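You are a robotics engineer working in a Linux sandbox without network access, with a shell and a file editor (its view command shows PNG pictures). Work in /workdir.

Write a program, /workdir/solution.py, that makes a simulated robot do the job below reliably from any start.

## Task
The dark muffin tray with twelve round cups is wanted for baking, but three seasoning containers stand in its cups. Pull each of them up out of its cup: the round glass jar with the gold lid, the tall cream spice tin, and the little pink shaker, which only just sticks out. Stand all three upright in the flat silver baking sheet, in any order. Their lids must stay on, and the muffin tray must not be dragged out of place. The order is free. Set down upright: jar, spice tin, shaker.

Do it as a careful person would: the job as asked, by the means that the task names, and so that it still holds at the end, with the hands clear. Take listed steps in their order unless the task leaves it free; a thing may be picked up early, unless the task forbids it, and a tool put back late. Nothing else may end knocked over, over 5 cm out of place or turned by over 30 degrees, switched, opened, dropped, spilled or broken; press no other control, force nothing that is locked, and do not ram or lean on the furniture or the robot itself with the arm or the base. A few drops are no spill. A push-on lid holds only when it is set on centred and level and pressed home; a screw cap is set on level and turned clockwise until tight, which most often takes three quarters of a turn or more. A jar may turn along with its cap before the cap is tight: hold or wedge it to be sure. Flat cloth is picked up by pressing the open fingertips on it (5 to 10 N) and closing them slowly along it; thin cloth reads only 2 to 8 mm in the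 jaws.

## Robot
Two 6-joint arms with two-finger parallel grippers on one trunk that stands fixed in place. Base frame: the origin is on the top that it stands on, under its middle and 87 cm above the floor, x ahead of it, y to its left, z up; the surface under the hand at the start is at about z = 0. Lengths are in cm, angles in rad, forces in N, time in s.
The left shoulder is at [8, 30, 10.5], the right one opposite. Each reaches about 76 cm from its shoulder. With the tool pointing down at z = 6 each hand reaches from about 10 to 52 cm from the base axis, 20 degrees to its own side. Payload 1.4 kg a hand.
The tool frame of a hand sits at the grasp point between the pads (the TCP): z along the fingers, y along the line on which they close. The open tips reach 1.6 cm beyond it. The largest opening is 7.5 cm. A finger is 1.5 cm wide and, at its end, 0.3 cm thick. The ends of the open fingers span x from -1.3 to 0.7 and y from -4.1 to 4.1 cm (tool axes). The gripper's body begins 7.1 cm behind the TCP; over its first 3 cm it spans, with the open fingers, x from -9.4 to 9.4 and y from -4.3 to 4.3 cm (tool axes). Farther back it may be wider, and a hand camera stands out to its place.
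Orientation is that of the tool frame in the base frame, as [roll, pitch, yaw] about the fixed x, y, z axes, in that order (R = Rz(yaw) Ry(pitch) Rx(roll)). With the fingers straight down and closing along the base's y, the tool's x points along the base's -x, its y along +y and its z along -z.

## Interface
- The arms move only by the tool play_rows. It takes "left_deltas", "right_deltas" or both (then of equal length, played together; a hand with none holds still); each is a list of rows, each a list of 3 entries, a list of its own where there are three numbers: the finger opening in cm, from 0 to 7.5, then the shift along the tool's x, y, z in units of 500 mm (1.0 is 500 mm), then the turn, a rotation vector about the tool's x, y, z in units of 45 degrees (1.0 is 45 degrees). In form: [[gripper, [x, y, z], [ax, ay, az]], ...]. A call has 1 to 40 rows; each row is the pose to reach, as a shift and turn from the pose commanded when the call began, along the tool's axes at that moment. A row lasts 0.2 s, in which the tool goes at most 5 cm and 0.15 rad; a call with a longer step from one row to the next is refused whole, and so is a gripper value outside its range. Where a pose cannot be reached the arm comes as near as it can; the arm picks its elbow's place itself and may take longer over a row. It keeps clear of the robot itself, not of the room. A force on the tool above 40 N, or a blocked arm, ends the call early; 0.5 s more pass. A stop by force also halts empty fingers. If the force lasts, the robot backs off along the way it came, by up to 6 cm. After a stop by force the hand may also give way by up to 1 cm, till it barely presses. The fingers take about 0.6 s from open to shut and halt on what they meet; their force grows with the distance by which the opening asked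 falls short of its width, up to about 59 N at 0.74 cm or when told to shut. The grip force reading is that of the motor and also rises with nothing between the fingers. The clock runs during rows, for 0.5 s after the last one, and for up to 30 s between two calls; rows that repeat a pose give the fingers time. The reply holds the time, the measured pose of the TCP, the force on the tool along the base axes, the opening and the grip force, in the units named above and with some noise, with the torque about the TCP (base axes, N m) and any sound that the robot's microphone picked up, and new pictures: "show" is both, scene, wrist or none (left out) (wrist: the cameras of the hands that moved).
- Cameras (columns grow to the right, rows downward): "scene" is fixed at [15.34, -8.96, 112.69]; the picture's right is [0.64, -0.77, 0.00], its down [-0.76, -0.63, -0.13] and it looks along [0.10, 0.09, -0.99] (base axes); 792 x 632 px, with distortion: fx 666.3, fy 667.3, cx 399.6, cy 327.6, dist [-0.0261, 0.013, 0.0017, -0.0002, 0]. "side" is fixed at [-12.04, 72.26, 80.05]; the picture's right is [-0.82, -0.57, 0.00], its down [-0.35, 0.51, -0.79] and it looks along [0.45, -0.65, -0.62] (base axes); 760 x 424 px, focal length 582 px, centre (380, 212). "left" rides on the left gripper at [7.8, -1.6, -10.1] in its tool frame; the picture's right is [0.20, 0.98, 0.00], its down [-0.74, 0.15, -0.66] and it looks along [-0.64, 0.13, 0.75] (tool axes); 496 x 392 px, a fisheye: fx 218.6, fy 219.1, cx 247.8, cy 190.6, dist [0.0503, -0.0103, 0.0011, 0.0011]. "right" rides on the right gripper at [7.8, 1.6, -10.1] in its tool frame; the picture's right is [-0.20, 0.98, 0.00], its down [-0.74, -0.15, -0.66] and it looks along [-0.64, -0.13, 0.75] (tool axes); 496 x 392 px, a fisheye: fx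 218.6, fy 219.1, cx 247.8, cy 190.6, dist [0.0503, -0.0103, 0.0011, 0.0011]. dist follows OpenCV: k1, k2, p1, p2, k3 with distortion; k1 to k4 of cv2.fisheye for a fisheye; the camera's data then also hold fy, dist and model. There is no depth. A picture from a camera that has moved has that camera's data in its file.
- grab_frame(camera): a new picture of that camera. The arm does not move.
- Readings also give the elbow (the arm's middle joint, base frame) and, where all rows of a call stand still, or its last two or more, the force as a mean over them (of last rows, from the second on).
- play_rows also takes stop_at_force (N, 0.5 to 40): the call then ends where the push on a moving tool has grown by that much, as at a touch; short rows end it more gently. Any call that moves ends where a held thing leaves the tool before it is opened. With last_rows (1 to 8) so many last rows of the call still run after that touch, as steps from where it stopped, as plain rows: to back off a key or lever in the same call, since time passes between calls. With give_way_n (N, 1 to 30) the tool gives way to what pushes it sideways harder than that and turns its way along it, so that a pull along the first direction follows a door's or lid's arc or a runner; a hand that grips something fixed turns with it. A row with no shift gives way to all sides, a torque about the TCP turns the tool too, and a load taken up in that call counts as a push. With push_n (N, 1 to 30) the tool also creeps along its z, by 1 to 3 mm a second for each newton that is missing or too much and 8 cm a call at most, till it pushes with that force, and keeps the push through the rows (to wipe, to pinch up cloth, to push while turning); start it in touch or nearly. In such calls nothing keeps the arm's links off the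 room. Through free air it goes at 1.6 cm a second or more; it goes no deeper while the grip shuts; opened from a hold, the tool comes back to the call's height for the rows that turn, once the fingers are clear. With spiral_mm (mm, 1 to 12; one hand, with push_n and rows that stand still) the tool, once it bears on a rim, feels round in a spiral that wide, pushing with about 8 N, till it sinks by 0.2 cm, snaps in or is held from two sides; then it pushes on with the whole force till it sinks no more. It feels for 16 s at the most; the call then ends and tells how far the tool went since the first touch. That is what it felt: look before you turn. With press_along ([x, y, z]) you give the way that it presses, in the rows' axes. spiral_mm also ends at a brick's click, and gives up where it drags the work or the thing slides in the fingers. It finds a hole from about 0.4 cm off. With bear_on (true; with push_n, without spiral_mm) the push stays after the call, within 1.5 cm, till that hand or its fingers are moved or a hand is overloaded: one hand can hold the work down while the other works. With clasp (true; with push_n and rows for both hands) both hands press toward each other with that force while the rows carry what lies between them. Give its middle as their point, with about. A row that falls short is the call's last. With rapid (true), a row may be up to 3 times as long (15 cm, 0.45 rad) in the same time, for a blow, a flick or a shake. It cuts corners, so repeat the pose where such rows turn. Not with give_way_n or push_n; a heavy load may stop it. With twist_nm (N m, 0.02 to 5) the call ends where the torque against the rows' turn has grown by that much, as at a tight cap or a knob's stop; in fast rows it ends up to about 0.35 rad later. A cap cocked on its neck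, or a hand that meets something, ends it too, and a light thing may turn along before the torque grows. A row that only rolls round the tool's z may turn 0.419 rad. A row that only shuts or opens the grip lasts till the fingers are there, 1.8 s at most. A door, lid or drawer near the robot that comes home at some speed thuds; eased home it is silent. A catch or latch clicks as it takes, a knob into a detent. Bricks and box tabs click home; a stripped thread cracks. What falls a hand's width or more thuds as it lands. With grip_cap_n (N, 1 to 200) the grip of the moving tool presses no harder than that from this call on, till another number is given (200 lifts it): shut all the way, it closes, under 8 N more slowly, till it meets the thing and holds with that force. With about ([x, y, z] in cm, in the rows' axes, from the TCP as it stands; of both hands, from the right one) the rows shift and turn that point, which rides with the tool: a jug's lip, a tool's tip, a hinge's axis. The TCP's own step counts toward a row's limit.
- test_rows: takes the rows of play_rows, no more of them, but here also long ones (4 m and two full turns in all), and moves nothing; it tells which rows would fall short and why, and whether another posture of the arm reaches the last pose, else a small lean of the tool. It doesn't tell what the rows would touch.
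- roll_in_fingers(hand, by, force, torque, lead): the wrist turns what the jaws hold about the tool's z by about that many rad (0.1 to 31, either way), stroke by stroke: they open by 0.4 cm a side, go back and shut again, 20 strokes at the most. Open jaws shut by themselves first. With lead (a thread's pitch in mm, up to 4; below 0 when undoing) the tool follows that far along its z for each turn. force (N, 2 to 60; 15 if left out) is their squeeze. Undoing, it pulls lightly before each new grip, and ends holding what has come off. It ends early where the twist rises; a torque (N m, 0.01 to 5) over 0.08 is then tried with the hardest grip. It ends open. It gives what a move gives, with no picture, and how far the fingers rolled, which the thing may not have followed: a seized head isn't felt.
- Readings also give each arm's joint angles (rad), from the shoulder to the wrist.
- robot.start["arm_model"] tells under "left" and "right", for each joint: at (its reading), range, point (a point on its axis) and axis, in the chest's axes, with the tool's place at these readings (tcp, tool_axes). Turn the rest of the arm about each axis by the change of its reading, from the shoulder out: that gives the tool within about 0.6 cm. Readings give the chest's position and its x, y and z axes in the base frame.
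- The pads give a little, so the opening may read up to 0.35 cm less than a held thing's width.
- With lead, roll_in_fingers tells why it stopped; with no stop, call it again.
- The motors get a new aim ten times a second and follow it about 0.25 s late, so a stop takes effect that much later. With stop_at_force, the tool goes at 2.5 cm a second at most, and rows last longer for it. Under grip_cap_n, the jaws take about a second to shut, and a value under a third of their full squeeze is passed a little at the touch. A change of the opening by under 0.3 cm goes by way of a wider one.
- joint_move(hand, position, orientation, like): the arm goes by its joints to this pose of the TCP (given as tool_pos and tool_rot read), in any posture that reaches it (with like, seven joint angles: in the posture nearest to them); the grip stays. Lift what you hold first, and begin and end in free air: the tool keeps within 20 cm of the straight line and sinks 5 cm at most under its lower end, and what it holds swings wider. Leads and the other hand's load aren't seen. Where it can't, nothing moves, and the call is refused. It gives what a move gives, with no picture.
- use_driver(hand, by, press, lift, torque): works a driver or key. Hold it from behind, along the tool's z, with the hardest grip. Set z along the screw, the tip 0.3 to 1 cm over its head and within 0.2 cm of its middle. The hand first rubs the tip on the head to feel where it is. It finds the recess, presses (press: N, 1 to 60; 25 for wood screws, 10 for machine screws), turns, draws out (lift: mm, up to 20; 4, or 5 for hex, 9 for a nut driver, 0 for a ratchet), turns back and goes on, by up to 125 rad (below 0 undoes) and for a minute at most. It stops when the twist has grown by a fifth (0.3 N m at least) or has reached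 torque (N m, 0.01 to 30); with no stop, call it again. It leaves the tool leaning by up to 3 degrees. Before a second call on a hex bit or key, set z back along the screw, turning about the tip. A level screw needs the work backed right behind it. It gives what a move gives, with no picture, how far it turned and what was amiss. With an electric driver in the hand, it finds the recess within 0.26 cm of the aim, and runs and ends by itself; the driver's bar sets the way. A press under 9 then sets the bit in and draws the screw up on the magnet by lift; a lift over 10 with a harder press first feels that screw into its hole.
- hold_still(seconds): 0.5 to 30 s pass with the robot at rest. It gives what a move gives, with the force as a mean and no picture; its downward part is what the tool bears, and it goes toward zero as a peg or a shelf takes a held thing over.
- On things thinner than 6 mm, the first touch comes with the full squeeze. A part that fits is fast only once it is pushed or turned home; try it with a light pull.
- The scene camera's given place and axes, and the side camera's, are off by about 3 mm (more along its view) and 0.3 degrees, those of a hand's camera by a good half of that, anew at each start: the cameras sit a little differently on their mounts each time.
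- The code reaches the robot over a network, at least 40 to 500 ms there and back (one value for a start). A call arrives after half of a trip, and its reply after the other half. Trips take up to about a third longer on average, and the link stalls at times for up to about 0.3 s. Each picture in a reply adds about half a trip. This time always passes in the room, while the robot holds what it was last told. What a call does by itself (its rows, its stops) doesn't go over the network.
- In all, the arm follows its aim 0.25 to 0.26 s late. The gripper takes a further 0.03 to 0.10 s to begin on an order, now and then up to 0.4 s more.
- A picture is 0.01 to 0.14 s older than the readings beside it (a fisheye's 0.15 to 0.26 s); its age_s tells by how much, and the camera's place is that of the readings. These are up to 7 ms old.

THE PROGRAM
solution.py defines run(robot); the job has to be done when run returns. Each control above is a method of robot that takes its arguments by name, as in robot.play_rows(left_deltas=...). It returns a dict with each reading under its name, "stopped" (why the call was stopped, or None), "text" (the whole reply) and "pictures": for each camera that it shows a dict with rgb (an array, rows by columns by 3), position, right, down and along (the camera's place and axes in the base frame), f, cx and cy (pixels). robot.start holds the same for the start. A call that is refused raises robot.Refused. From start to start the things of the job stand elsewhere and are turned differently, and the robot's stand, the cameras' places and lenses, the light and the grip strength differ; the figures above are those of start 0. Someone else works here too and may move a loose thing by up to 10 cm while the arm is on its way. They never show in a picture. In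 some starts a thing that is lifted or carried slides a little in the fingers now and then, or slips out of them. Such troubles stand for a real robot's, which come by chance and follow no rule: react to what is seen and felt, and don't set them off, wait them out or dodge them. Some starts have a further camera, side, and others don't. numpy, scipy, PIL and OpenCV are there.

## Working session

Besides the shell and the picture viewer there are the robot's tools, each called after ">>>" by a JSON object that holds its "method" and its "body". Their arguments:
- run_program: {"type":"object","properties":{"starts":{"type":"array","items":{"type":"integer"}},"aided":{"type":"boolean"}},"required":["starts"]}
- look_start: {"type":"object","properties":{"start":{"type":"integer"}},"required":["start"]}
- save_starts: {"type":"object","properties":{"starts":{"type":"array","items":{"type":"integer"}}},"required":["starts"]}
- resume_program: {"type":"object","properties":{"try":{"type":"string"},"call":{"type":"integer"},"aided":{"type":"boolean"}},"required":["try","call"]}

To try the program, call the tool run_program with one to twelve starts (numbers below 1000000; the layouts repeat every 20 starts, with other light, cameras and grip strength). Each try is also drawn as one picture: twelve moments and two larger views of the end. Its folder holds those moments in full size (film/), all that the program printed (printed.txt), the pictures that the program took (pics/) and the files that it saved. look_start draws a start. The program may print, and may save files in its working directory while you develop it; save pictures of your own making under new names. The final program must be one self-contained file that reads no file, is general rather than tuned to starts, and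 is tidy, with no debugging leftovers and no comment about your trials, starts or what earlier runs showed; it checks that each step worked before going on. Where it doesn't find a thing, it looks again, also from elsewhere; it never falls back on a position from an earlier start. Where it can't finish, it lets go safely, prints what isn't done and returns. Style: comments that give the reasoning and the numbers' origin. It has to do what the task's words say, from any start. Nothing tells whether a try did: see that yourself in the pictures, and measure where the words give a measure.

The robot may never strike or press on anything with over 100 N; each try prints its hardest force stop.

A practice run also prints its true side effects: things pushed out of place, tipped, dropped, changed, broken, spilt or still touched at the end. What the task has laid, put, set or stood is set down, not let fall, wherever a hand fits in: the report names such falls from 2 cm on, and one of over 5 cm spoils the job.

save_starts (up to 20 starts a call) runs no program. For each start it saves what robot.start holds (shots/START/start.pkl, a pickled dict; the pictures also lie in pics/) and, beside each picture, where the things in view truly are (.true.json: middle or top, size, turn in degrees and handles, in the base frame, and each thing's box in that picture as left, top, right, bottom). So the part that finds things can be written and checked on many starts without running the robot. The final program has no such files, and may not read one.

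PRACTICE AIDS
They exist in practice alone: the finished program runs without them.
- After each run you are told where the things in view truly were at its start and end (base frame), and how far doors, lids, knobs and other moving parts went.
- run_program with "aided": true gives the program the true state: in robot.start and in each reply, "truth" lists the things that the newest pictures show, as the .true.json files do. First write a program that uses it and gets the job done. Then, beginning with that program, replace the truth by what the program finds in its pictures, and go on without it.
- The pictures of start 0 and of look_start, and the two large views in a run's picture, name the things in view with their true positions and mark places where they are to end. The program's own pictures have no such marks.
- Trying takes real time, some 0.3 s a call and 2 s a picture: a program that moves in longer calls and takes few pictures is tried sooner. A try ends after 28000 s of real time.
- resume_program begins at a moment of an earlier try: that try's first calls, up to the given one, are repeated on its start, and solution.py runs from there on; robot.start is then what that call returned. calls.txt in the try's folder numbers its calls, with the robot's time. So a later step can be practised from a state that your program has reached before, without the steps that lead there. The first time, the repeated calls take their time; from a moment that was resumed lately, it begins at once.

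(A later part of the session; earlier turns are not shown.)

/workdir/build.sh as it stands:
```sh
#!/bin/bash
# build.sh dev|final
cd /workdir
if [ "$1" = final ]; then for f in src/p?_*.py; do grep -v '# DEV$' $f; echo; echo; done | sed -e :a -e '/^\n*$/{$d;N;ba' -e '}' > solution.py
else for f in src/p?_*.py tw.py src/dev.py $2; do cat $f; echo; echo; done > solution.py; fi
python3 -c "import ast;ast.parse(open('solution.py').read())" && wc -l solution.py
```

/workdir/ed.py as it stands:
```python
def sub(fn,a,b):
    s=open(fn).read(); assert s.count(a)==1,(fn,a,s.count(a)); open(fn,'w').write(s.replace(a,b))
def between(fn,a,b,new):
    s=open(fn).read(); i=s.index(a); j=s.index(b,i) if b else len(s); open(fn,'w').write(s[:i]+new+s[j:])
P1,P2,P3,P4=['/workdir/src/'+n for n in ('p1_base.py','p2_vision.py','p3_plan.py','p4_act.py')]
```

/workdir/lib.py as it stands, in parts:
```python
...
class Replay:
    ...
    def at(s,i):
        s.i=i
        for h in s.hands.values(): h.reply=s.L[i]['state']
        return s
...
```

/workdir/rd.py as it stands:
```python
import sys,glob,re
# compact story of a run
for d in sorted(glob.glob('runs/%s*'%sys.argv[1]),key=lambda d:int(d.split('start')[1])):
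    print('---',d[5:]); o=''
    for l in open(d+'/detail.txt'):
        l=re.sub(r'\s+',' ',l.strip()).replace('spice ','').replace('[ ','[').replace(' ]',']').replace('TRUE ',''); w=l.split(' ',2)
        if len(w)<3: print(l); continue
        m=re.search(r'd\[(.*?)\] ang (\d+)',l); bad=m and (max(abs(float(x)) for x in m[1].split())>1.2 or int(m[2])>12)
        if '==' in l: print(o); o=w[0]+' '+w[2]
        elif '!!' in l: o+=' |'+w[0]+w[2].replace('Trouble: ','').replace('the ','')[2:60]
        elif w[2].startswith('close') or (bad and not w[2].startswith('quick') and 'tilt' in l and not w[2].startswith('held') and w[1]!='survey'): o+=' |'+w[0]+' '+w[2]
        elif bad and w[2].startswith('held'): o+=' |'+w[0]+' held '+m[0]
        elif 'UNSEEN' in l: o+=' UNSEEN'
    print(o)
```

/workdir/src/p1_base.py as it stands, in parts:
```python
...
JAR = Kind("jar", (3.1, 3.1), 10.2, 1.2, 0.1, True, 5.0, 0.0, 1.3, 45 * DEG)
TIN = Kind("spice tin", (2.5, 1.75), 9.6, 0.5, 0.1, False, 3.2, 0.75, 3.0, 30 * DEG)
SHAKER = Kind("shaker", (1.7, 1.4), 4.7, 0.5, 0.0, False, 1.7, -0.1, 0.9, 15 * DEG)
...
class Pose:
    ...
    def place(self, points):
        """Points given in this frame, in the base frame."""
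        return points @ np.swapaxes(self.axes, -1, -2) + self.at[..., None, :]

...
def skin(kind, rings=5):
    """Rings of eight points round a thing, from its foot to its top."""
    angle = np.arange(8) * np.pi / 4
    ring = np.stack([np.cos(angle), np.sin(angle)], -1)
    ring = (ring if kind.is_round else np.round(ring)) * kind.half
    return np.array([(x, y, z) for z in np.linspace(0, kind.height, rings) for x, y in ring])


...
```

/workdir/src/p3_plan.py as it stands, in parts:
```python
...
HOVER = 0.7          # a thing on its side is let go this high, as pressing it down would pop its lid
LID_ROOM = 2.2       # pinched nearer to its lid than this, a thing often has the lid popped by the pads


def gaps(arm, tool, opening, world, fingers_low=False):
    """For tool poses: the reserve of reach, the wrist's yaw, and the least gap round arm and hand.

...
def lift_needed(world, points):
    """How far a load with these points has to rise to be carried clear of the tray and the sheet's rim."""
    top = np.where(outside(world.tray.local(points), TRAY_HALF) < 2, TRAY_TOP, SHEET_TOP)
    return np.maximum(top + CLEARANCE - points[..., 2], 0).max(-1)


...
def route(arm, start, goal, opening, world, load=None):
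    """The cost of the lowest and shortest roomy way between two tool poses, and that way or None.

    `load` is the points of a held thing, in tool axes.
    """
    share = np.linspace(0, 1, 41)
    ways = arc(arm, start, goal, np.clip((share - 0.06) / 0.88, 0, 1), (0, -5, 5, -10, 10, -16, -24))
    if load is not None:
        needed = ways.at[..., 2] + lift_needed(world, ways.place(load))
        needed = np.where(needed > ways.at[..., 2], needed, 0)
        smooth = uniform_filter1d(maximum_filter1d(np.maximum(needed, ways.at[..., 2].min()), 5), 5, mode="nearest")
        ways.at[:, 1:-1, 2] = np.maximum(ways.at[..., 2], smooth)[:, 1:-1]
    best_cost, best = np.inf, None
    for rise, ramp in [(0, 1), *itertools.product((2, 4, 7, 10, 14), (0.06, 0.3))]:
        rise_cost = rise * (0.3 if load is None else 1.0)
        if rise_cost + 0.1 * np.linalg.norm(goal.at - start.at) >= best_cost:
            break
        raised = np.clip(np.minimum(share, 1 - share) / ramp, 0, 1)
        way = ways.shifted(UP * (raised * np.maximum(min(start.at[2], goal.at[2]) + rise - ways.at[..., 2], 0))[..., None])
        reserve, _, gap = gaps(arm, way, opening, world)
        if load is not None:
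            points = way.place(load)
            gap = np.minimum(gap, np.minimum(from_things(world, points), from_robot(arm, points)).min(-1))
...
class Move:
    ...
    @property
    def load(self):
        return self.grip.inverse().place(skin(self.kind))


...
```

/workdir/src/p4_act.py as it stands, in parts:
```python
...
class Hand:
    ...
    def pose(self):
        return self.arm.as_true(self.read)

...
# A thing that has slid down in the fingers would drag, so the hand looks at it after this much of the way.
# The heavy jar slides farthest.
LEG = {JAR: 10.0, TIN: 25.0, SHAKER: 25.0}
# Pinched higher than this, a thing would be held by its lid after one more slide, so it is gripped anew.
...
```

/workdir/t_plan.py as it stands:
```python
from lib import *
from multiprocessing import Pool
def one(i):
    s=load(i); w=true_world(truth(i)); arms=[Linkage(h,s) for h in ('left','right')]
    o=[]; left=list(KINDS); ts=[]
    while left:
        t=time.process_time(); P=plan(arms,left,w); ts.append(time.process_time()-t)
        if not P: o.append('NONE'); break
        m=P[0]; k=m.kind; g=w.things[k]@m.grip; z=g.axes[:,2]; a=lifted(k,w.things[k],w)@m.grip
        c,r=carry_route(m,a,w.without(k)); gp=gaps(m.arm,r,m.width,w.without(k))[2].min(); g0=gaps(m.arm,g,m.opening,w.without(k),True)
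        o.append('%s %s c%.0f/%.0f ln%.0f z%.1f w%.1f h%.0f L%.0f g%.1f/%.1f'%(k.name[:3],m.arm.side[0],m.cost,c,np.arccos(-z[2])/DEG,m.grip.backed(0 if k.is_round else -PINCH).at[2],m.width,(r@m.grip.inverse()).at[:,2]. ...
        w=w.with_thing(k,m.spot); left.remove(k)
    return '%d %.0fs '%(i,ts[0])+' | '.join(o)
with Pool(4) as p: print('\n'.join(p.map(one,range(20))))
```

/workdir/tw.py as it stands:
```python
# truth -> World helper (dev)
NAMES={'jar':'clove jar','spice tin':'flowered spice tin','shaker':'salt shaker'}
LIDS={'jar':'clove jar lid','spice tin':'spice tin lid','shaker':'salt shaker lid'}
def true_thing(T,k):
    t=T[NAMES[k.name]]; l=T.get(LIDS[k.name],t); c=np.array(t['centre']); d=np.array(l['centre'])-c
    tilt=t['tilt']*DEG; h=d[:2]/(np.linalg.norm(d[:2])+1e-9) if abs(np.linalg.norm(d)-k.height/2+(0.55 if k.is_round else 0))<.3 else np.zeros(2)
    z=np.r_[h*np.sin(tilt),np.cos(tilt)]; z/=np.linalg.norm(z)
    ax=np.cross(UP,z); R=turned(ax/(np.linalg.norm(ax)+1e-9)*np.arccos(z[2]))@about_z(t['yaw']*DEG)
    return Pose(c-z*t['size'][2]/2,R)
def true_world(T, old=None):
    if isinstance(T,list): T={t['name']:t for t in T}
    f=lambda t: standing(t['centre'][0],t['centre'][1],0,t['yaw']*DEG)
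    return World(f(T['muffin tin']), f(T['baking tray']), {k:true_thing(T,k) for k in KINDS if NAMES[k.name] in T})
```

```bash
cd /workdir && python3 rd.py 027_start134 | cut -c1-900; python3 rd.py 027_start142 | cut -c1-500 | tail -5;  python3 rd.py 027_start138 | cut -c1-300 | tail -3; grep -n "CLEARANCE\|lift_needed\|route(" src/p*.py
```

```text
--- 027_start134

8 == jar left lean 43 w 6.2 |21 dropped. |27 close jar q 0.50 [29.4 12.4 -0.] d[-0.1 -0.2 -0.1] ang 0 (tilt 0)
27 == jar left lean 39 w 6.2
56 == tin right lean 45 w 3.5 |70 dropped. |86 close tin q -0.26 [41.8 34.7 0.4] d[-3.7 33.6 90.2] ang 0 (tilt 0) |87 close tin q -0.27 [42.3 29.6 0.4] d[-3.2 28.5 90.1] ang 0 (tilt 0) |89 close tin q -0.30 [43.2 32. 0.4] d[-2.3 30.9 90.2] ang 0 (tilt 0) |90 close tin q 0.05 [34.9 19.9 2.7] d[-14.5 21.5 87.6] ang 90 (tilt 0) |92 close tin q -0.27 [41.7 34.7 0.4] d[-3.8 33.5 90.2] ang 0 (tilt 0) |94 close tin q 0.00 [0. -79.2 0.] d[-45.5 -80.4 89.8] ang 0 (tilt 0) |97 close tin q -0.24 [43.4 -27. 3.] d[-2.2 -28.1 92.8] ang 0 (tilt 0) |98 close tin q 0.03 [23.7 28. 2.6] d[-17.9 24. 87.6] ang 89 (tilt 0) |100 close tin q -0.19 [26.1 -2.6 3.] d[-19.5 -3.7 92.7] ang 0 (tilt 0) |102 close tin q -0.22 [25.8 -3.1 3.] d[-19.7 -4.2 92.8] ang 0 (tilt 0) UNSEEN
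102 == shaker left lean 15 w 2.8 |114 dropped. |120 close tin q -0.20 [66.3 12.8 -0.] d[20.8 11.6 89.7] ang 0 (tilt 0) |121 close tin q -0.23 [26.7 -27.5 3.] d[-18.9 -28.6 92.8] ang 0 (tilt 0) |123 close tin q -0.16 [36.4 27.1 0.4] d[-9.2 25.9 90.2] ang 0 (tilt 0) |124 close tin q 0.06 [27.2 25.1 2.8] d[-14.4 21.1 87.8] ang 89 (tilt 0) |126 close tin q -0.27 [41.8 34.7 0.4] d[-3.7 33.6 90.2] ang 0 (tilt 0) |128 close tin q 0.00 [0. -80. 0.] d[-45.5 -81.2 89.8] ang 0 (tilt 0) |131 close tin q -0.28 [42.9 -18.8 3.] d[-2.6 -20. 92.7] ang 0 (tilt 0) |132 close tin q 0.10 [29.4 23.4 0.5] d[-16.2 21.9 90.2] ang 3 (tilt 0) |134 close shaker q 0.52 [25.9 28.6 0.4] d[0. -0.3 -0.] ang 0 (tilt 0)
134 == tin left lean 14 w 3.5 |137 thing q -0.25 d[-16.3 21.7 90.2] ang 2 (tilt 0) |137 tin is not where it was. |150 close tin q -0.23 [26.7 -27.5 3.] d[-18.9 -28.7 92.8] ang 0 (tilt 0) |151 close tin q -0.23 [26.8 -27.5 3.] d[-18.8 -28.7 92.8] ang 0 (tilt 0) |153 close tin q -0.30 [26.3 -27.2 3.] d[-19.2 -28.4 92.8] ang 0 (tilt 0) |154 close tin q 0.12 [27.5 25.3 2.6] d[-14.2 21.4 87.6] ang 89 (tilt 0)
154 == tin left lean 22 w 5.0 interim |158 thing q -0.18 d[-14.7 21.7 87.4] ang 84 (tilt 0) |158 tin is not where it was. |158 lid of tin can't be pressed. |162 close tin q -0.21 [25.9 -2.8 3.] d[-19.6 -3.9 92.7] ang 0 (tilt 0) |163 close tin q -0.08 [27.2 25.1 2.8] d[-14.5 21.1 87.7] ang 89 (tilt 0) |165 close tin q -0.24 [43.4 -27. 3.] d[-2.2 -28.1 92.8] ang 0 (tilt 0) |166 close tin q 0.06 [28.9 23.6 0.4] d[-16.5 22.5 90.2] ang 1 (tilt 0) |168 close tin q -0.19 [26. -2.6 3.] d[-19.5 -3.7 92.7] ang 0 (tilt 0) |170 close tin q 0.06 [27.2 25.1 2.8] d[-14.4 21.1 87.8] ang 89 (tilt 0) |173 close tin q -0.07 [27.2 25. 2.8] d[-14.4 21.2 87.8] ang 90 (tilt 0) |174 close tin q 0.05 [27.2 25.1 2.8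] d[-14.5 21.1 87.8] ang 90 (tilt 0) |176 close tin q 0.06 [27.2 25.1 2.8] d[-14.4 21.1 87.8] ang 89 (tilt 0) |178 close tin q 0.06 [27.2 25.1 2.8] d[-14.4 21.1 87.8] ang 89 (tilt 0) UNSEEN |179 Not do
101 == shaker right lean 15 w 2.8 |113 dropped. |119 close shaker q -0.13 [21.9 -19.7 0.7] d[-7.8 -9. 1.2] ang 91 (tilt 89) |120 close shaker q -0.06 [29.3 -11.1 0.4] d[-0.2 -0.7 0.9] ang 89 (tilt 89) |122 close shaker q -0.13 [21.9 -19.7 0.7] d[-7.8 -9. 1.2] ang 91 (tilt 89) |123 close shaker q 0.03 [30.9 -5.9 0.7] d[1. 5.2 1.1] ang 88 (tilt 89) |125 close shaker q 0.05 [27.4 -12.2 1.8] d[-0.2 -0.3 0.] ang 0 (tilt 89) |127 close shaker q -0.06 [29.3 -11.1 0.4] d[-0.2 -0.7 0.9] ang 89 (tilt 89) 
130 == shaker right lean 1 w 3.4 interim |152 close shaker q 0.10 [27.9 -12.2 1.8] d[-0.1 0. 0.] ang 0 (tilt 89)
152 == shaker left lean 39 w 3.4 interim |156 shaker is not where it was. |161 close shaker q 0.13 [27.9 -12.2 1.8] d[-0.1 -0. 0.] ang 0 (tilt 89)
161 == shaker right lean 40 w 3.4 interim |164 shaker is not where it was. |169 close shaker q 0.10 [27.9 -12.2 1.8] d[-0.1 0. 0.] ang 0 (tilt 89)
169 == shaker left lean 40 w 3.4 interim |173 shaker is not where it was. |178 close shaker q 0.10 [27.9 -12.2 1.8] d[-0.1 0. 0.] ang 0 (tilt 89) |179 Not done: shaker does not stand on baking sheet.
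144 == shaker left lean 40 w 3.4 interim |165 close shaker q 0.47 [46.9 29.4 1.8] d[0. 0. 0.] ang 0 (tilt 89)
165 == shaker left lean 40 w 3.4 interim |186 close shaker q 0.46 [46.2 29.4 1.8] d[0. 0.1 0.] ang 0 (tilt 89)
186 == shaker left lean 19 w 3.4 interim |207 close shaker q 0.52 [45.7 29.7 1.9] d[-0. 0.1 0.] ang 1 (tilt 89) |208 Not done: shaker does not stand on baking sheet.
src/p3_plan.py:7:CLEARANCE = 2.3      # under a carried thing: room to slide a little, but no height to fall from
src/p3_plan.py:45:def lift_needed(world, points):
src/p3_plan.py:48:    return np.maximum(top + CLEARANCE - points[..., 2], 0).max(-1)
src/p3_plan.py:52:    return pose.shifted(UP * lift_needed(world, pose.place(skin(kind)))[..., None])
src/p3_plan.py:75:def route(arm, start, goal, opening, world, load=None):
src/p3_plan.py:83:        needed = ways.at[..., 2] + lift_needed(world, ways.place(load))
src/p3_plan.py:233:def carry_route(move, start, world):
src/p3_plan.py:235:    return route(move.arm, start, lifted(move.kind, move.spot, world) @ move.grip, move.width, world, move.load)
src/p3_plan.py:242:        cost = carry_route(move, lifted(move.kind, pose, world) @ move.grip, world)[0]
src/p4_act.py:182:        way = route(hand.arm, hand.pose, goal, FULL_OPENING, self.world)[1]
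src/p4_act.py:190:        way = None if self.unseen else route(arm, now, goal, FULL_OPENING, self.world)[1]
src/p4_act.py:320:            way = carry_route(move, hand.pose, others)[1]
src/p4_act.py:327:                move.spot, way = found.spot, carry_route(found, hand.pose, others)[1]
src/p4_act.py:349:            rise = lift_needed(self.world, hand.pose.place(move.load))
```

```bash
cd /workdir && export OMP_NUM_THREADS=1; cat > /tmp/e.py <<'E'
import sys; sys.path.insert(0,'/workdir')
from ed import *
sub(P3,'''CLEARANCE = 2.3      # under a carried thing: room to slide a little, but no height to fall from
''','')
sub(P3,'''often has the lid popped by the pads
''','''often has the lid popped by the pads
# Under a carried thing: room to slide a little in the fingers, but no height to fall from. The tin slides
# by up to 2.5 cm, and gets the most room because its corners would hook into a cup and drag the tray.
CLEARANCE = {JAR: 2.3, TIN: 3.3, SHAKER: 2.3}
''')
sub(P3,'''def lift_needed(world, points):
    """How far a load with these points has to rise''','''def lift_needed(kind, points, world):
    """How far a thing with these points has to rise''')
sub(P3,'top + CLEARANCE - points','top + CLEARANCE[kind] - points')
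sub(P3,'lift_needed(world, pose.place(skin(kind)))','lift_needed(kind, pose.place(skin(kind)), world)')
sub(P3,'''def route(arm, start, goal, opening, world, load=None):
    """The cost of the lowest and shortest roomy way between two tool poses, and that way or None.

    `load` is the points of a held thing, in tool axes.
''','''def route(arm, start, goal, opening, world, held=None):
    """The cost of the lowest and shortest roomy way between two tool poses, and that way or None.

    `held` is the move whose thing the hand carries.
''')
sub(P3,'''    if load is not None:
        needed = ways.at[..., 2] + lift_needed(world, ways.place(load))
''','''    if held:
        needed = ways.at[..., 2] + lift_needed(held.kind, ways.place(held.load), world)
''')
sub(P3,'rise * (0.3 if load is None else 1.0)','rise * (1.0 if held else 0.3)')
sub(P3,'''        if load is not None:
            points = way.place(load)
''','''        if held:
            points = way.place(held.load)
''')
sub(P3,'move.width, world, move.load)','move.width, world, move)')
sub(P3,'''    def load(self):
''','''    def load(self):
        """Points on the thing, in tool axes."""
''')
sub(P4,'lift_needed(self.world, hand.pose.place(move.load))','lift_needed(move.kind, hand.pose.place(move.load), self.world)')
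sub(P4,'LEG = {JAR: 10.0, TIN: 25.0, SHAKER: 25.0}','LEG = {JAR: 10.0, TIN: 12.0, SHAKER: 25.0}')
sub(P4,'# The heavy jar slides farthest.','# The heavy jar slides farthest, and the light shaker hardly at all.')
E
python3 /tmp/e.py && timeout 550 python3 t_plan.py > /tmp/plan_after2.txt; grep -c NONE /tmp/plan_after2.txt; cut -c1-170 /tmp/plan_after2.txt
```

```text
0
0 25s jar l c11/11 ln44 z5.0 w6.2 h8 L66 g5.4/6.1 | sha l c8/3 ln15 z1.7 w2.8 h6 L33 g5.9/3.8 | spi r c5/4 ln35 z3.2 w3.5 h7 L40 g5.9/6.4
1 22s spi l c13/6 ln50 z3.2 w3.5 h7 L62 g2.4/4.3 | jar l c7/5 ln44 z5.0 w6.2 h6 L43 g5.4/4.5 | sha l c4/3 ln15 z1.7 w2.8 h6 L33 g5.9/3.8
2 17s spi l c4/3 ln30 z3.2 w3.5 h7 L34 g7.2/5.4 | jar r c6/4 ln42 z5.0 w6.2 h6 L44 g3.3/4.7 | sha r c9/3 ln15 z1.7 w2.8 h6 L23 g5.9/3.7
3 20s spi l c7/5 ln30 z3.2 w3.5 h7 L49 g5.0/3.5 | jar l c7/5 ln39 z5.0 w6.2 h6 L46 g3.9/3.9 | sha l c10/5 ln10 z1.7 w2.8 h6 L45 g6.8/3.7
4 19s spi r c10/8 ln25 z3.2 w3.5 h7 L47 g2.3/2.6 | sha l c7/4 ln10 z1.7 w2.8 h6 L22 g1.5/2.9 | jar l c10/5 ln39 z5.0 w6.2 h6 L48 g6.7/3.6
5 14s spi r c7/5 ln25 z3.2 w3.5 h7 L44 g2.3/3.3 | jar l c11/11 ln44 z5.0 w6.2 h8 L56 g5.1/5.1 | sha r c7/3 ln20 z1.7 w2.8 h6 L26 g5.0/3.8
6 25s jar l c5/4 ln43 z5.0 w6.2 h6 L38 g5.2/5.4 | spi r c9/5 ln35 z3.2 w3.5 h7 L50 g5.9/6.4 | sha l c8/2 ln20 z1.7 w2.8 h6 L22 g5.0/3.8
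7 19s jar l c12/11 ln44 z5.0 w6.2 h8 L51 g5.1/6.6 | spi r c11/4 ln35 z3.2 w3.5 h7 L41 g5.9/5.4 | sha l c6/4 ln20 z1.7 w2.8 h6 L34 g5.0/3.5
8 27s jar l c4/4 ln43 z5.0 w6.2 h6 L36 g5.2/5.6 | spi r c17/8 ln40 z3.2 w3.5 h7 L49 g4.8/4.4 | sha l c9/5 ln25 z1.7 w2.8 h6 L45 g4.0/3.8
9 25s jar r c6/5 ln42 z5.0 w6.2 h6 L47 g3.3/6.0 | spi l c8/5 ln40 z3.2 w3.5 h7 L46 g5.8/5.7 | sha r c9/3 ln15 z1.7 w2.8 h6 L28 g5.9/3.8
10 17s spi l c6/5 ln30 z3.2 w3.5 h7 L50 g5.0/4.6 | jar l c9/6 ln32 z5.0 w6.2 h6 L64 g5.3/4.3 | sha l c5/2 ln10 z1.7 w2.8 h6 L19 g6.8/3.8
11 16s sha r c8/3 ln15 z1.7 w2.8 h6 L25 g2.6/3.7 | jar l c5/4 ln44 z5.0 w6.2 h6 L38 g5.7/4.4 | spi r c11/10 ln30 z3.2 w3.5 h9 L57 g7.0/5.8
12 20s jar r c3/3 ln42 z5.0 w6.2 h6 L33 g7.8/6.5 | spi r c8/4 ln40 z3.2 w3.5 h7 L42 g4.8/5.0 | sha r c6/2 ln25 z1.7 w2.8 h6 L17 g4.0/3.8
13 15s spi r c5/4 ln20 z3.2 w3.5 h7 L37 g2.7/4.3 | sha r c6/2 ln10 z1.7 w2.8 h6 L17 g3.2/3.8 | jar l c6/5 ln50 z5.0 w6.2 h6 L45 g3.6/4.3
14 25s jar l c11/11 ln39 z5.0 w6.2 h8 L50 g5.5/6.5 | spi r c10/4 ln45 z3.2 w3.5 h7 L40 g3.6/4.9 | sha l c6/4 ln15 z1.7 w2.8 h6 L37 g5.9/3.8
15 16s sha r c8/3 ln15 z1.7 w2.8 h6 L31 g2.6/3.7 | jar l c5/5 ln39 z5.0 w6.2 h6 L45 g4.7/5.3 | spi r c8/4 ln30 z3.2 w3.5 h7 L39 g7.0/6.3
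16 18s jar r c4/4 ln37 z5.0 w6.2 h6 L37 g7.8/6.3 | spi r c9/4 ln30 z3.2 w3.5 h7 L39 g7.0/6.3 | sha l c7/3 ln15 z1.7 w2.8 h6 L24 g5.9/3.8
17 14s spi l c11/8 ln30 z3.2 w3.5 h9 L40 g5.0/5.0 | jar r c7/5 ln46 z5.0 w6.2 h6 L53 g3.2/3.8 | sha r c6/4 ln25 z1.7 w2.8 h6 L30 g4.0/3.3
18 23s jar r c4/4 ln42 z5.0 w6.2 h6 L38 g7.8/6.6 | spi r c12/5 ln30 z3.2 w3.5 h7 L43 g7.0/5.5 | sha l c5/3 ln15 z1.7 w2.8 h6 L33 g5.9/3.8
19 14s jar l c6/6 ln44 z5.0 w6.2 h6 L42 g5.1/4.1 | spi r c8/4 ln35 z3.2 w3.5 h7 L36 g5.9/6.2 | sha l c9/7 ln25 z1.7 w2.8 h6 L42 g4.0/2.8
```

```bash
cd /workdir && ./build.sh dev
```

```text
1813 solution.py
```

>>> {"method": "run_program", "body": {"starts": [140,1,102,3,4,5,146,7,108,9], "aided": true}}

```text
start 140: the program ran to its end; ended at 297 s after 100 calls; force stops 0; side effects: none; picture: runs/028_start140/film.png
truly, at the start (base frame, cm): clove jar middle [21.8, -13.1, 7.9], turned 180.0 degrees; baking sheet top [39.0, 28.7, 0.4], turned 30.0 degrees; flowered spice tin middle [38.3, -21.1, 7.5], turned -180.0 degrees; salt shaker middle [30.0, -5.1, 2.5], turned 180.0 degrees; spice tin lid middle [38.3, -21.1, 12.4], turned -180.0 degrees; baking tray middle [39.0, 28.7, 0.9], turned 30.0 degrees; muffin tin middle [30.0, -17.1, 1.6], turned -90.0 degrees; clove jar lid middle [22.0, -13.1, 12.4], turned 180.0 degrees; salt shaker lid middle [30.0, -5.1, 4.9], turned 180.0 degrees
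truly, at the end (base frame, cm): clove jar middle [40.2, 23.3, 5.3], turned -142.0 degrees; baking sheet top [39.0, 28.7, 0.4], turned 30.0 degrees; flowered spice tin middle [29.4, 25.8, 5.0], turned -113.0 degrees; salt shaker middle [31.6, 15.3, 2.5], turned 134.0 degrees; spice tin lid middle [29.4, 25.8, 9.8], turned -113.0 degrees

start 1: the program ran to its end; ended at 234 s after 99 calls; force stops 0; side effects: none; picture: runs/028_start1/film.png
truly, at the start (base frame, cm): clove jar middle [27.8, -6.0, 7.9], turned 180.0 degrees; baking sheet top [43.6, 31.9, 0.4], turned -35.0 degrees; flowered spice tin middle [44.3, -14.0, 7.5], turned -180.0 degrees; salt shaker middle [36.0, 2.0, 2.5], turned 180.0 degrees; baking tray middle [43.6, 31.9, 0.9], turned -35.0 degrees; spice tin lid middle [44.3, -14.0, 12.4], turned -180.0 degrees; muffin tin middle [36.0, -10.0, 1.6], turned -90.0 degrees; clove jar lid middle [28.0, -6.0, 12.4], turned 180.0 degrees; salt shaker lid middle [36.0, 2.0, 4.9], turned 180.0 degrees
truly, at the end (base frame, cm): clove jar middle [46.4, 24.2, 5.3], turned -106.0 degrees; baking sheet top [43.6, 31.9, 0.4], turned -35.0 degrees; flowered spice tin middle [44.1, 34.6, 5.0], turned -173.0 degrees; salt shaker middle [31.6, 33.8, 2.5], turned -109.0 degrees; salt shaker lid middle [31.6, 33.8, 4.9], turned -109.0 degrees; spice tin lid middle [44.1, 34.6, 9.8], turned -173.0 degrees

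start 102: the program ran to its end; ended at 234 s after 93 calls; force stops 0; side effects: none; picture: runs/028_start102/film.png
truly, at the start (base frame, cm): clove jar middle [44.0, 11.0, 7.9], turned 0.0 degrees; baking sheet top [30.9, -26.0, 0.4], turned -100.0 degrees; flowered spice tin middle [27.5, 19.0, 7.5], turned 0.0 degrees; salt shaker middle [35.8, 3.0, 2.5], turned 0.0 degrees; baking tray middle [30.9, -26.0, 0.9], turned -100.0 degrees; spice tin lid middle [27.5, 19.0, 12.4], turned 0.0 degrees; clove jar lid middle [43.8, 11.0, 12.4], turned 0.0 degrees; muffin tin middle [35.8, 15.0, 1.6], turned 90.0 degrees; salt shaker lid middle [35.8, 3.0, 4.9], turned 0.0 degrees
truly, at the end (base frame, cm): clove jar middle [33.6, -26.5, 5.3], turned -5.0 degrees; baking sheet top [30.9, -26.0, 0.4], turned -100.0 degrees; flowered spice tin middle [28.8, -14.9, 5.0], turned -64.0 degrees; salt shaker middle [23.2, -29.4, 2.5], turned -58.0 degrees; salt shaker lid middle [23.2, -29.4, 4.9], turned -58.0 degrees; clove jar lid middle [33.6, -26.5, 9.8], turned -5.0 degrees; baking tray middle [30.9, -26.0, 0.9], turned -100.0 degrees

start 3: the program ran to its end; ended at 241 s after 99 calls; force stops 0; side effects: none; picture: runs/028_start3/film.png
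truly, at the start (base frame, cm): clove jar middle [16.8, -2.0, 7.9], turned 180.0 degrees; baking sheet top [33.9, 36.0, 0.4], turned 96.0 degrees; flowered spice tin middle [33.3, -10.0, 7.5], turned -180.0 degrees; salt shaker middle [25.0, 6.0, 2.5], turned 180.0 degrees; baking tray middle [33.9, 36.0, 0.9], turned 96.0 degrees; spice tin lid middle [33.3, -10.0, 12.4], turned -180.0 degrees; salt shaker lid middle [25.0, 6.0, 4.9], turned 180.0 degrees; muffin tin middle [25.0, -6.0, 1.6], turned -90.0 degrees; clove jar lid middle [17.0, -2.0, 12.4], turned 180.0 degrees
truly, at the end (base frame, cm): clove jar middle [34.4, 34.2, 5.3], turned -66.0 degrees; baking sheet top [33.9, 36.0, 0.4], turned 96.0 degrees; flowered spice tin middle [29.6, 22.8, 5.0], turned -128.0 degrees; salt shaker middle [40.0, 25.3, 2.5], turned -127.0 degrees; clove jar lid middle [34.4, 34.2, 9.8], turned -66.0 degrees; baking tray middle [33.9, 36.0, 0.9], turned 96.0 degrees; spice tin lid middle [29.6, 22.8, 9.8], turned -128.0 degrees

start 4: the program ran to its end; ended at 270 s after 91 calls; force stops 0; side effects: none; picture: runs/028_start4/film.png
truly, at the start (base frame, cm): clove jar middle [25.7, -11.0, 7.9], turned 180.0 degrees; baking sheet top [35.9, 23.4, 0.4], turned -5.0 degrees; flowered spice tin middle [42.2, -19.0, 7.5], turned -180.0 degrees; salt shaker middle [33.9, -3.0, 2.5], turned 180.0 degrees; spice tin lid middle [42.2, -19.0, 12.4], turned -180.0 degrees; baking tray middle [35.9, 23.4, 0.9], turned -5.0 degrees; muffin tin middle [33.9, -15.0, 1.6], turned -90.0 degrees; clove jar lid middle [25.9, -11.0, 12.4], turned 180.0 degrees; salt shaker lid middle [33.9, -3.0, 4.9], turned 180.0 degrees
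truly, at the end (base frame, cm): clove jar middle [25.0, 23.6, 5.3], turned -141.0 degrees; baking sheet top [35.9, 23.4, 0.4], turned -5.0 degrees; flowered spice tin middle [35.8, 18.7, 5.0], turned -107.0 degrees; salt shaker middle [41.2, 28.2, 2.5], turned 146.0 degrees; clove jar lid middle [25.0, 23.6, 9.8], turned -141.0 degrees

start 5: the program ran to its end; ended at 292 s after 125 calls; force stops 0; side effects: none; picture: runs/028_start5/film.png
truly, at the start (base frame, cm): clove jar middle [21.8, -24.4, 7.9], turned 180.0 degrees; baking sheet top [43.4, 13.7, 0.4], turned -13.0 degrees; flowered spice tin middle [38.3, -32.4, 7.5], turned -180.0 degrees; salt shaker middle [30.0, -16.4, 2.5], turned 180.0 degrees; spice tin lid middle [38.3, -32.4, 12.4], turned -180.0 degrees; salt shaker lid middle [30.0, -16.4, 4.9], turned 180.0 degrees; muffin tin middle [30.0, -28.4, 1.6], turned -90.0 degrees; clove jar lid middle [22.0, -24.4, 12.4], turned 180.0 degrees; baking tray middle [43.4, 13.7, 0.9], turned -13.0 degrees
truly, at the end (base frame, cm): clove jar middle [34.3, 19.7, 5.3], turned -106.0 degrees; baking sheet top [43.4, 13.7, 0.4], turned -13.0 degrees; flowered spice tin middle [41.1, 9.1, 5.0], turned -131.0 degrees; salt shaker middle [28.9, 8.9, 2.5], turned -120.0 degrees; muffin tin middle [30.0, -28.4, 1.6], turned -90.0 degrees
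Trouble: the jar has slid down too far to be carried on.

start 146: the program ran to its end; ended at 244 s after 96 calls; force stops 0; side effects: none; picture: runs/028_start146/film.png
truly, at the start (base frame, cm): clove jar middle [32.4, -6.0, 7.9], turned 180.0 degrees; baking sheet top [36.9, 30.0, 0.4], turned -8.0 degrees; flowered spice tin middle [48.9, -14.0, 7.5], turned -180.0 degrees; salt shaker middle [40.6, 2.0, 2.5], turned 180.0 degrees; baking tray middle [36.9, 30.0, 0.9], turned -8.0 degrees; spice tin lid middle [48.9, -14.0, 12.4], turned -180.0 degrees; muffin tin middle [40.6, -10.0, 1.6], turned -90.0 degrees; clove jar lid middle [32.6, -6.0, 12.4], turned 180.0 degrees; salt shaker lid middle [40.6, 2.0, 4.9], turned 180.0 degrees
truly, at the end (base frame, cm): clove jar middle [35.7, 30.4, 5.3], turned -116.0 degrees; baking sheet top [36.9, 30.0, 0.4], turned -8.0 degrees; flowered spice tin middle [26.4, 27.2, 5.0], turned -111.0 degrees; salt shaker middle [42.6, 21.3, 2.5], turned -134.0 degrees; spice tin lid middle [26.4, 27.2, 9.8], turned -111.0 degrees; clove jar lid middle [35.7, 30.4, 9.8], turned -116.0 degrees; baking tray middle [36.9, 30.0, 0.9], turned -8.0 degrees

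start 7: the program ran to its end; ended at 258 s after 102 calls; force stops 0; side effects: none; picture: runs/028_start7/film.png
truly, at the start (base frame, cm): clove jar middle [21.8, -17.1, 7.9], turned 180.0 degrees; baking sheet top [36.7, 24.8, 0.4], turned -19.0 degrees; flowered spice tin middle [38.3, -25.1, 7.5], turned -180.0 degrees; salt shaker middle [30.0, -9.1, 2.5], turned 180.0 degrees; spice tin lid middle [38.3, -25.1, 12.4], turned -180.0 degrees; baking tray middle [36.7, 24.8, 0.9], turned -19.0 degrees; muffin tin middle [30.0, -21.1, 1.6], turned -90.0 degrees; clove jar lid middle [22.0, -17.1, 12.4], turned 180.0 degrees; salt shaker lid middle [30.0, -9.1, 4.9], turned 180.0 degrees
truly, at the end (base frame, cm): clove jar middle [35.9, 25.6, 5.3], turned -101.0 degrees; baking sheet top [36.7, 24.8, 0.4], turned -19.0 degrees; flowered spice tin middle [26.0, 24.4, 5.0], turned -111.0 degrees; salt shaker middle [41.2, 15.3, 2.5], turned -142.0 degrees; spice tin lid middle [26.0, 24.4, 9.8], turned -111.0 degrees; clove jar lid middle [35.9, 25.6, 9.8], turned -101.0 degrees

start 108: the program ran to its end; ended at 262 s after 96 calls; force stops 0; side effects: none; picture: runs/028_start108/film.png
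truly, at the start (base frame, cm): clove jar middle [34.5, -6.0, 7.9], turned 180.0 degrees; baking sheet top [42.0, 31.8, 0.4], turned -180.0 degrees; flowered spice tin middle [51.0, -14.0, 7.5], turned -180.0 degrees; salt shaker middle [42.7, 2.0, 2.5], turned 180.0 degrees; baking tray middle [42.0, 31.8, 0.9], turned -180.0 degrees; spice tin lid middle [51.0, -14.0, 12.4], turned -180.0 degrees; muffin tin middle [42.7, -10.0, 1.6], turned -90.0 degrees; clove jar lid middle [34.7, -6.0, 12.4], turned 180.0 degrees; salt shaker lid middle [42.7, 2.0, 4.9], turned 180.0 degrees
truly, at the end (base frame, cm): clove jar middle [42.4, 31.6, 5.3], turned -130.0 degrees; baking sheet top [42.0, 31.8, 0.4], turned -180.0 degrees; flowered spice tin middle [32.3, 27.6, 5.0], turned -115.0 degrees; salt shaker middle [30.7, 36.7, 2.5], turned -135.0 degrees; salt shaker lid middle [30.7, 36.7, 4.9], turned -135.0 degrees; spice tin lid middle [32.3, 27.6, 9.8], turned -115.0 degrees; clove jar lid middle [42.4, 31.6, 9.8], turned -130.0 degrees

start 9: the program ran to its end; ended at 243 s after 101 calls; force stops 0; side effects: none; picture: runs/028_start9/film.png
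truly, at the start (base frame, cm): clove jar middle [41.9, 11.0, 7.9], turned 0.0 degrees; baking sheet top [33.5, -32.2, 0.4], turned 2.0 degrees; flowered spice tin middle [25.4, 19.0, 7.5], turned 0.0 degrees; salt shaker middle [33.7, 3.0, 2.5], turned 0.0 degrees; baking tray middle [33.5, -32.2, 0.9], turned 2.0 degrees; spice tin lid middle [25.4, 19.0, 12.4], turned 0.0 degrees; clove jar lid middle [41.7, 11.0, 12.4], turned 0.0 degrees; muffin tin middle [33.7, 15.0, 1.6], turned 90.0 degrees; salt shaker lid middle [33.7, 3.0, 4.9], turned 0.0 degrees
truly, at the end (base frame, cm): clove jar middle [34.7, -34.7, 5.3], turned -77.0 degrees; baking sheet top [33.5, -32.2, 0.4], turned 2.0 degrees; flowered spice tin middle [22.9, -28.8, 5.0], turned -75.0 degrees; salt shaker middle [33.4, -24.8, 2.5], turned -5.0 degrees; spice tin lid middle [22.9, -28.8, 9.8], turned -75.0 degrees; clove jar lid middle [34.7, -34.7, 9.8], turned -77.0 degrees; baking tray middle [33.5, -32.2, 0.9], turned 2.0 degrees; salt shaker lid middle [33.4, -24.8, 4.9], turned -5.0 degrees
```

>>> {"method": "run_program", "body": {"starts": [110,11,12,153,134,115,116,17,18,39], "aided": true}}

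```text
start 110: the program ran to its end; ended at 301 s after 118 calls; force stops 0; side effects: flower tin/cap came off; picture: runs/029_start110/film.png
truly, at the start (base frame, cm): clove jar middle [21.8, 13.3, 7.9], turned 180.0 degrees; baking sheet top [41.3, 52.7, 0.4], turned -136.0 degrees; flowered spice tin middle [38.3, 5.3, 7.5], turned -180.0 degrees; salt shaker middle [30.0, 21.3, 2.5], turned 180.0 degrees; salt shaker lid middle [30.0, 21.3, 4.9], turned 180.0 degrees; clove jar lid middle [22.0, 13.3, 12.4], turned 180.0 degrees; spice tin lid middle [38.3, 5.3, 12.4], turned -180.0 degrees; muffin tin middle [30.0, 9.3, 1.6], turned -90.0 degrees; baking tray middle [41.3, 52.7, 0.9], turned -136.0 degrees
truly, at the end (base frame, cm): clove jar middle [43.0, 54.2, 5.3], turned -100.0 degrees; baking sheet top [41.3, 52.7, 0.4], turned -136.0 degrees; flowered spice tin middle [32.5, 47.3, 5.0], turned -145.0 degrees; salt shaker middle [36.1, 38.4, 2.5], turned 167.0 degrees; spice tin lid middle [31.9, 47.4, 9.8], turned -145.0 degrees; clove jar lid middle [43.0, 54.2, 9.8], turned -100.0 degrees; salt shaker lid middle [36.1, 38.4, 4.9], turned 167.0 degrees; baking tray middle [41.3, 52.7, 0.9], turned -136.0 degrees
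Not done: the lid of the spice tin has come loose.

start 11: the program ran to its end; ended at 231 s after 95 calls; force stops 0; side effects: none; picture: runs/029_start11/film.png
truly, at the start (base frame, cm): clove jar middle [35.1, -16.0, 7.9], turned 180.0 degrees; baking sheet top [34.9, 17.8, 0.4], turned 8.0 degrees; flowered spice tin middle [51.6, -24.0, 7.5], turned -180.0 degrees; salt shaker middle [43.3, -8.0, 2.5], turned 180.0 degrees; spice tin lid middle [51.6, -24.0, 12.4], turned -180.0 degrees; clove jar lid middle [35.3, -16.0, 12.4], turned 180.0 degrees; muffin tin middle [43.3, -20.0, 1.6], turned -90.0 degrees; baking tray middle [34.9, 17.8, 0.9], turned 8.0 degrees; salt shaker lid middle [43.3, -8.0, 4.9], turned 180.0 degrees
truly, at the end (base frame, cm): clove jar middle [37.3, 13.6, 5.3], turned -157.0 degrees; baking sheet top [34.9, 17.8, 0.4], turned 8.0 degrees; flowered spice tin middle [26.6, 19.0, 5.0], turned -127.0 degrees; salt shaker middle [22.2, 8.2, 2.5], turned -38.0 degrees; spice tin lid middle [26.6, 19.0, 9.8], turned -127.0 degrees

start 12: the program ran to its end; ended at 214 s after 92 calls; force stops 0; side effects: none; picture: runs/029_start12/film.png
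truly, at the start (base frame, cm): clove jar middle [30.1, -11.0, 7.9], turned 180.0 degrees; baking sheet top [36.0, 20.0, 0.4], turned -6.0 degrees; flowered spice tin middle [46.6, -19.0, 7.5], turned -180.0 degrees; salt shaker middle [38.3, -3.0, 2.5], turned 180.0 degrees; spice tin lid middle [46.6, -19.0, 12.4], turned -180.0 degrees; baking tray middle [36.0, 20.0, 0.9], turned -6.0 degrees; muffin tin middle [38.3, -15.0, 1.6], turned -90.0 degrees; clove jar lid middle [30.3, -11.0, 12.4], turned 180.0 degrees; salt shaker lid middle [38.3, -3.0, 4.9], turned 180.0 degrees
truly, at the end (base frame, cm): clove jar middle [25.9, 20.4, 5.3], turned -155.0 degrees; baking sheet top [36.0, 20.0, 0.4], turned -6.0 degrees; flowered spice tin middle [39.5, 22.2, 5.0], turned -94.0 degrees; salt shaker middle [35.4, 12.6, 2.5], turned -180.0 degrees; clove jar lid middle [25.9, 20.4, 9.8], turned -155.0 degrees

start 153: the program ran to its end; ended at 218 s after 93 calls; force stops 0; side effects: none; picture: runs/029_start153/film.png
truly, at the start (base frame, cm): clove jar middle [21.8, -31.0, 7.9], turned 180.0 degrees; baking sheet top [46.0, 1.1, 0.4], turned -179.0 degrees; flowered spice tin middle [38.3, -39.0, 7.5], turned -180.0 degrees; salt shaker middle [30.0, -23.0, 2.5], turned 180.0 degrees; spice tin lid middle [38.3, -39.0, 12.4], turned -180.0 degrees; salt shaker lid middle [30.0, -23.0, 4.9], turned 180.0 degrees; muffin tin middle [30.0, -35.0, 1.6], turned -90.0 degrees; clove jar lid middle [22.0, -31.0, 12.4], turned 180.0 degrees; baking tray middle [46.0, 1.1, 0.9], turned -179.0 degrees
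truly, at the end (base frame, cm): clove jar middle [36.1, 4.6, 5.3], turned -123.0 degrees; baking sheet top [46.0, 1.1, 0.4], turned -179.0 degrees; flowered spice tin middle [44.1, -3.9, 5.0], turned -146.0 degrees; salt shaker middle [32.7, -7.5, 2.5], turned -94.0 degrees; muffin tin middle [30.0, -35.0, 1.6], turned -90.0 degrees

start 134: the program ran to its end; ended at 236 s after 99 calls; force stops 0; side effects: none; picture: runs/029_start134/film.png
truly, at the start (base frame, cm): clove jar middle [25.5, -11.0, 7.9], turned 180.0 degrees; baking sheet top [38.5, 30.2, 0.4], turned -36.0 degrees; flowered spice tin middle [42.0, -19.0, 7.5], turned -180.0 degrees; salt shaker middle [33.7, -3.0, 2.5], turned 180.0 degrees; spice tin lid middle [42.0, -19.0, 12.4], turned -180.0 degrees; baking tray middle [38.5, 30.2, 0.9], turned -36.0 degrees; muffin tin middle [33.7, -15.0, 1.6], turned -90.0 degrees; clove jar lid middle [25.7, -11.0, 12.4], turned 180.0 degrees; salt shaker lid middle [33.7, -3.0, 4.9], turned 180.0 degrees
truly, at the end (base frame, cm): clove jar middle [38.0, 31.0, 5.3], turned -120.0 degrees; baking sheet top [38.5, 30.2, 0.4], turned -36.0 degrees; flowered spice tin middle [43.7, 21.6, 5.0], turned -127.0 degrees; salt shaker middle [26.9, 32.4, 2.5], turned -114.0 degrees; salt shaker lid middle [26.9, 32.4, 4.9], turned -114.0 degrees; clove jar lid middle [38.0, 31.0, 9.8], turned -120.0 degrees

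start 115: the program ran to its end; ended at 279 s after 102 calls; force stops 0; side effects: none; picture: runs/029_start115/film.png
truly, at the start (base frame, cm): clove jar middle [21.8, -24.9, 7.9], turned 180.0 degrees; baking sheet top [32.8, 20.8, 0.4], turned -117.0 degrees; flowered spice tin middle [38.3, -32.9, 7.5], turned -180.0 degrees; salt shaker middle [30.0, -16.9, 2.5], turned 180.0 degrees; spice tin lid middle [38.3, -32.9, 12.4], turned -180.0 degrees; salt shaker lid middle [30.0, -16.9, 4.9], turned 180.0 degrees; muffin tin middle [30.0, -28.9, 1.6], turned -90.0 degrees; baking tray middle [32.8, 20.8, 0.9], turned -117.0 degrees; clove jar lid middle [22.0, -24.9, 12.4], turned 180.0 degrees
truly, at the end (base frame, cm): clove jar middle [36.0, 21.0, 5.3], turned -135.0 degrees; baking sheet top [32.8, 20.8, 0.4], turned -117.0 degrees; flowered spice tin middle [26.7, 12.1, 5.0], turned -116.0 degrees; salt shaker middle [33.4, 4.8, 2.5], turned -112.0 degrees; muffin tin middle [30.0, -28.9, 1.6], turned -90.0 degrees; clove jar lid middle [36.0, 21.0, 9.8], turned -135.0 degrees

start 116: the program ran to its end; ended at 216 s after 89 calls; force stops 0; side effects: none; picture: runs/029_start116/film.png
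truly, at the start (base frame, cm): clove jar middle [26.0, -11.0, 7.9], turned 180.0 degrees; baking sheet top [28.7, 28.7, 0.4], turned -96.0 degrees; flowered spice tin middle [42.5, -19.0, 7.5], turned -180.0 degrees; salt shaker middle [34.2, -3.0, 2.5], turned 180.0 degrees; spice tin lid middle [42.5, -19.0, 12.4], turned -180.0 degrees; baking tray middle [28.7, 28.7, 0.9], turned -96.0 degrees; muffin tin middle [34.2, -15.0, 1.6], turned -90.0 degrees; clove jar lid middle [26.2, -11.0, 12.4], turned 180.0 degrees; salt shaker lid middle [34.2, -3.0, 4.9], turned 180.0 degrees
truly, at the end (base frame, cm): clove jar middle [23.5, 22.0, 5.3], turned -136.0 degrees; baking sheet top [28.7, 28.7, 0.4], turned -96.0 degrees; flowered spice tin middle [34.6, 15.1, 5.0], turned -108.0 degrees; salt shaker middle [31.5, 31.2, 2.5], turned 123.0 degrees; salt shaker lid middle [31.5, 31.2, 4.9], turned 123.0 degrees; clove jar lid middle [23.5, 22.0, 9.8], turned -136.0 degrees; baking tray middle [28.7, 28.7, 0.9], turned -96.0 degrees

start 17: the program ran to its end; ended at 216 s after 93 calls; force stops 0; side effects: none; picture: runs/029_start17/film.png
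truly, at the start (base frame, cm): clove jar middle [38.7, 11.0, 7.9], turned 0.0 degrees; baking sheet top [36.8, -28.6, 0.4], turned 136.0 degrees; flowered spice tin middle [22.2, 19.0, 7.5], turned 0.0 degrees; salt shaker middle [30.5, 3.0, 2.5], turned 0.0 degrees; baking tray middle [36.8, -28.6, 0.9], turned 136.0 degrees; clove jar lid middle [38.5, 11.0, 12.4], turned 0.0 degrees; spice tin lid middle [22.2, 19.0, 12.4], turned 0.0 degrees; muffin tin middle [30.5, 15.0, 1.6], turned 90.0 degrees; salt shaker lid middle [30.5, 3.0, 4.9], turned 0.0 degrees
truly, at the end (base frame, cm): clove jar middle [37.5, -22.3, 5.3], turned -29.0 degrees; baking sheet top [36.8, -28.6, 0.4], turned 136.0 degrees; flowered spice tin middle [32.6, -15.1, 5.0], turned -61.0 degrees; salt shaker middle [25.1, -24.1, 2.5], turned -58.0 degrees; salt shaker lid middle [25.1, -24.1, 4.9], turned -58.0 degrees; baking tray middle [36.8, -28.6, 0.9], turned 136.0 degrees

start 18: the program ran to its end; ended at 331 s after 124 calls; force stops 0; side effects: none; picture: runs/029_start18/film.png
truly, at the start (base frame, cm): clove jar middle [29.1, -11.0, 7.9], turned 180.0 degrees; baking sheet top [38.7, 29.1, 0.4], turned 30.0 degrees; flowered spice tin middle [45.6, -19.0, 7.5], turned -180.0 degrees; salt shaker middle [37.3, -3.0, 2.5], turned 180.0 degrees; baking tray middle [38.7, 29.1, 0.9], turned 30.0 degrees; spice tin lid middle [45.6, -19.0, 12.4], turned -180.0 degrees; muffin tin middle [37.3, -15.0, 1.6], turned -90.0 degrees; clove jar lid middle [29.3, -11.0, 12.4], turned 180.0 degrees; salt shaker lid middle [37.3, -3.0, 4.9], turned 180.0 degrees
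truly, at the end (base frame, cm): clove jar middle [28.2, 24.9, 5.3], turned -154.0 degrees; baking sheet top [38.7, 29.1, 0.4], turned 30.0 degrees; flowered spice tin middle [39.4, 21.6, 5.0], turned -109.0 degrees; salt shaker middle [41.5, 34.1, 2.5], turned 170.0 degrees; clove jar lid middle [28.2, 24.9, 9.8], turned -154.0 degrees; salt shaker lid middle [41.5, 34.1, 4.9], turned 170.0 degrees
Trouble: the jar has slid down too far to be carried on.

start 39: the program ran to its end; ended at 212 s after 90 calls; force stops 0; side effects: none; picture: runs/029_start39/film.png
truly, at the start (base frame, cm): clove jar middle [21.8, -19.1, 7.9], turned 180.0 degrees; baking sheet top [40.5, 15.3, 0.4], turned 164.0 degrees; flowered spice tin middle [38.3, -27.1, 7.5], turned -180.0 degrees; salt shaker middle [30.0, -11.1, 2.5], turned 180.0 degrees; spice tin lid middle [38.3, -27.1, 12.4], turned -180.0 degrees; muffin tin middle [30.0, -23.1, 1.6], turned -90.0 degrees; clove jar lid middle [22.0, -19.1, 12.4], turned 180.0 degrees; baking tray middle [40.5, 15.3, 0.9], turned 164.0 degrees; salt shaker lid middle [30.0, -11.1, 4.9], turned 180.0 degrees
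truly, at the end (base frame, cm): clove jar middle [34.3, 21.8, 5.3], turned -122.0 degrees; baking sheet top [40.5, 15.3, 0.4], turned 164.0 degrees; flowered spice tin middle [38.0, 11.2, 5.0], turned -130.0 degrees; salt shaker middle [25.4, 11.2, 2.5], turned -116.0 degrees; muffin tin middle [30.0, -23.1, 1.6], turned -90.0 degrees
```

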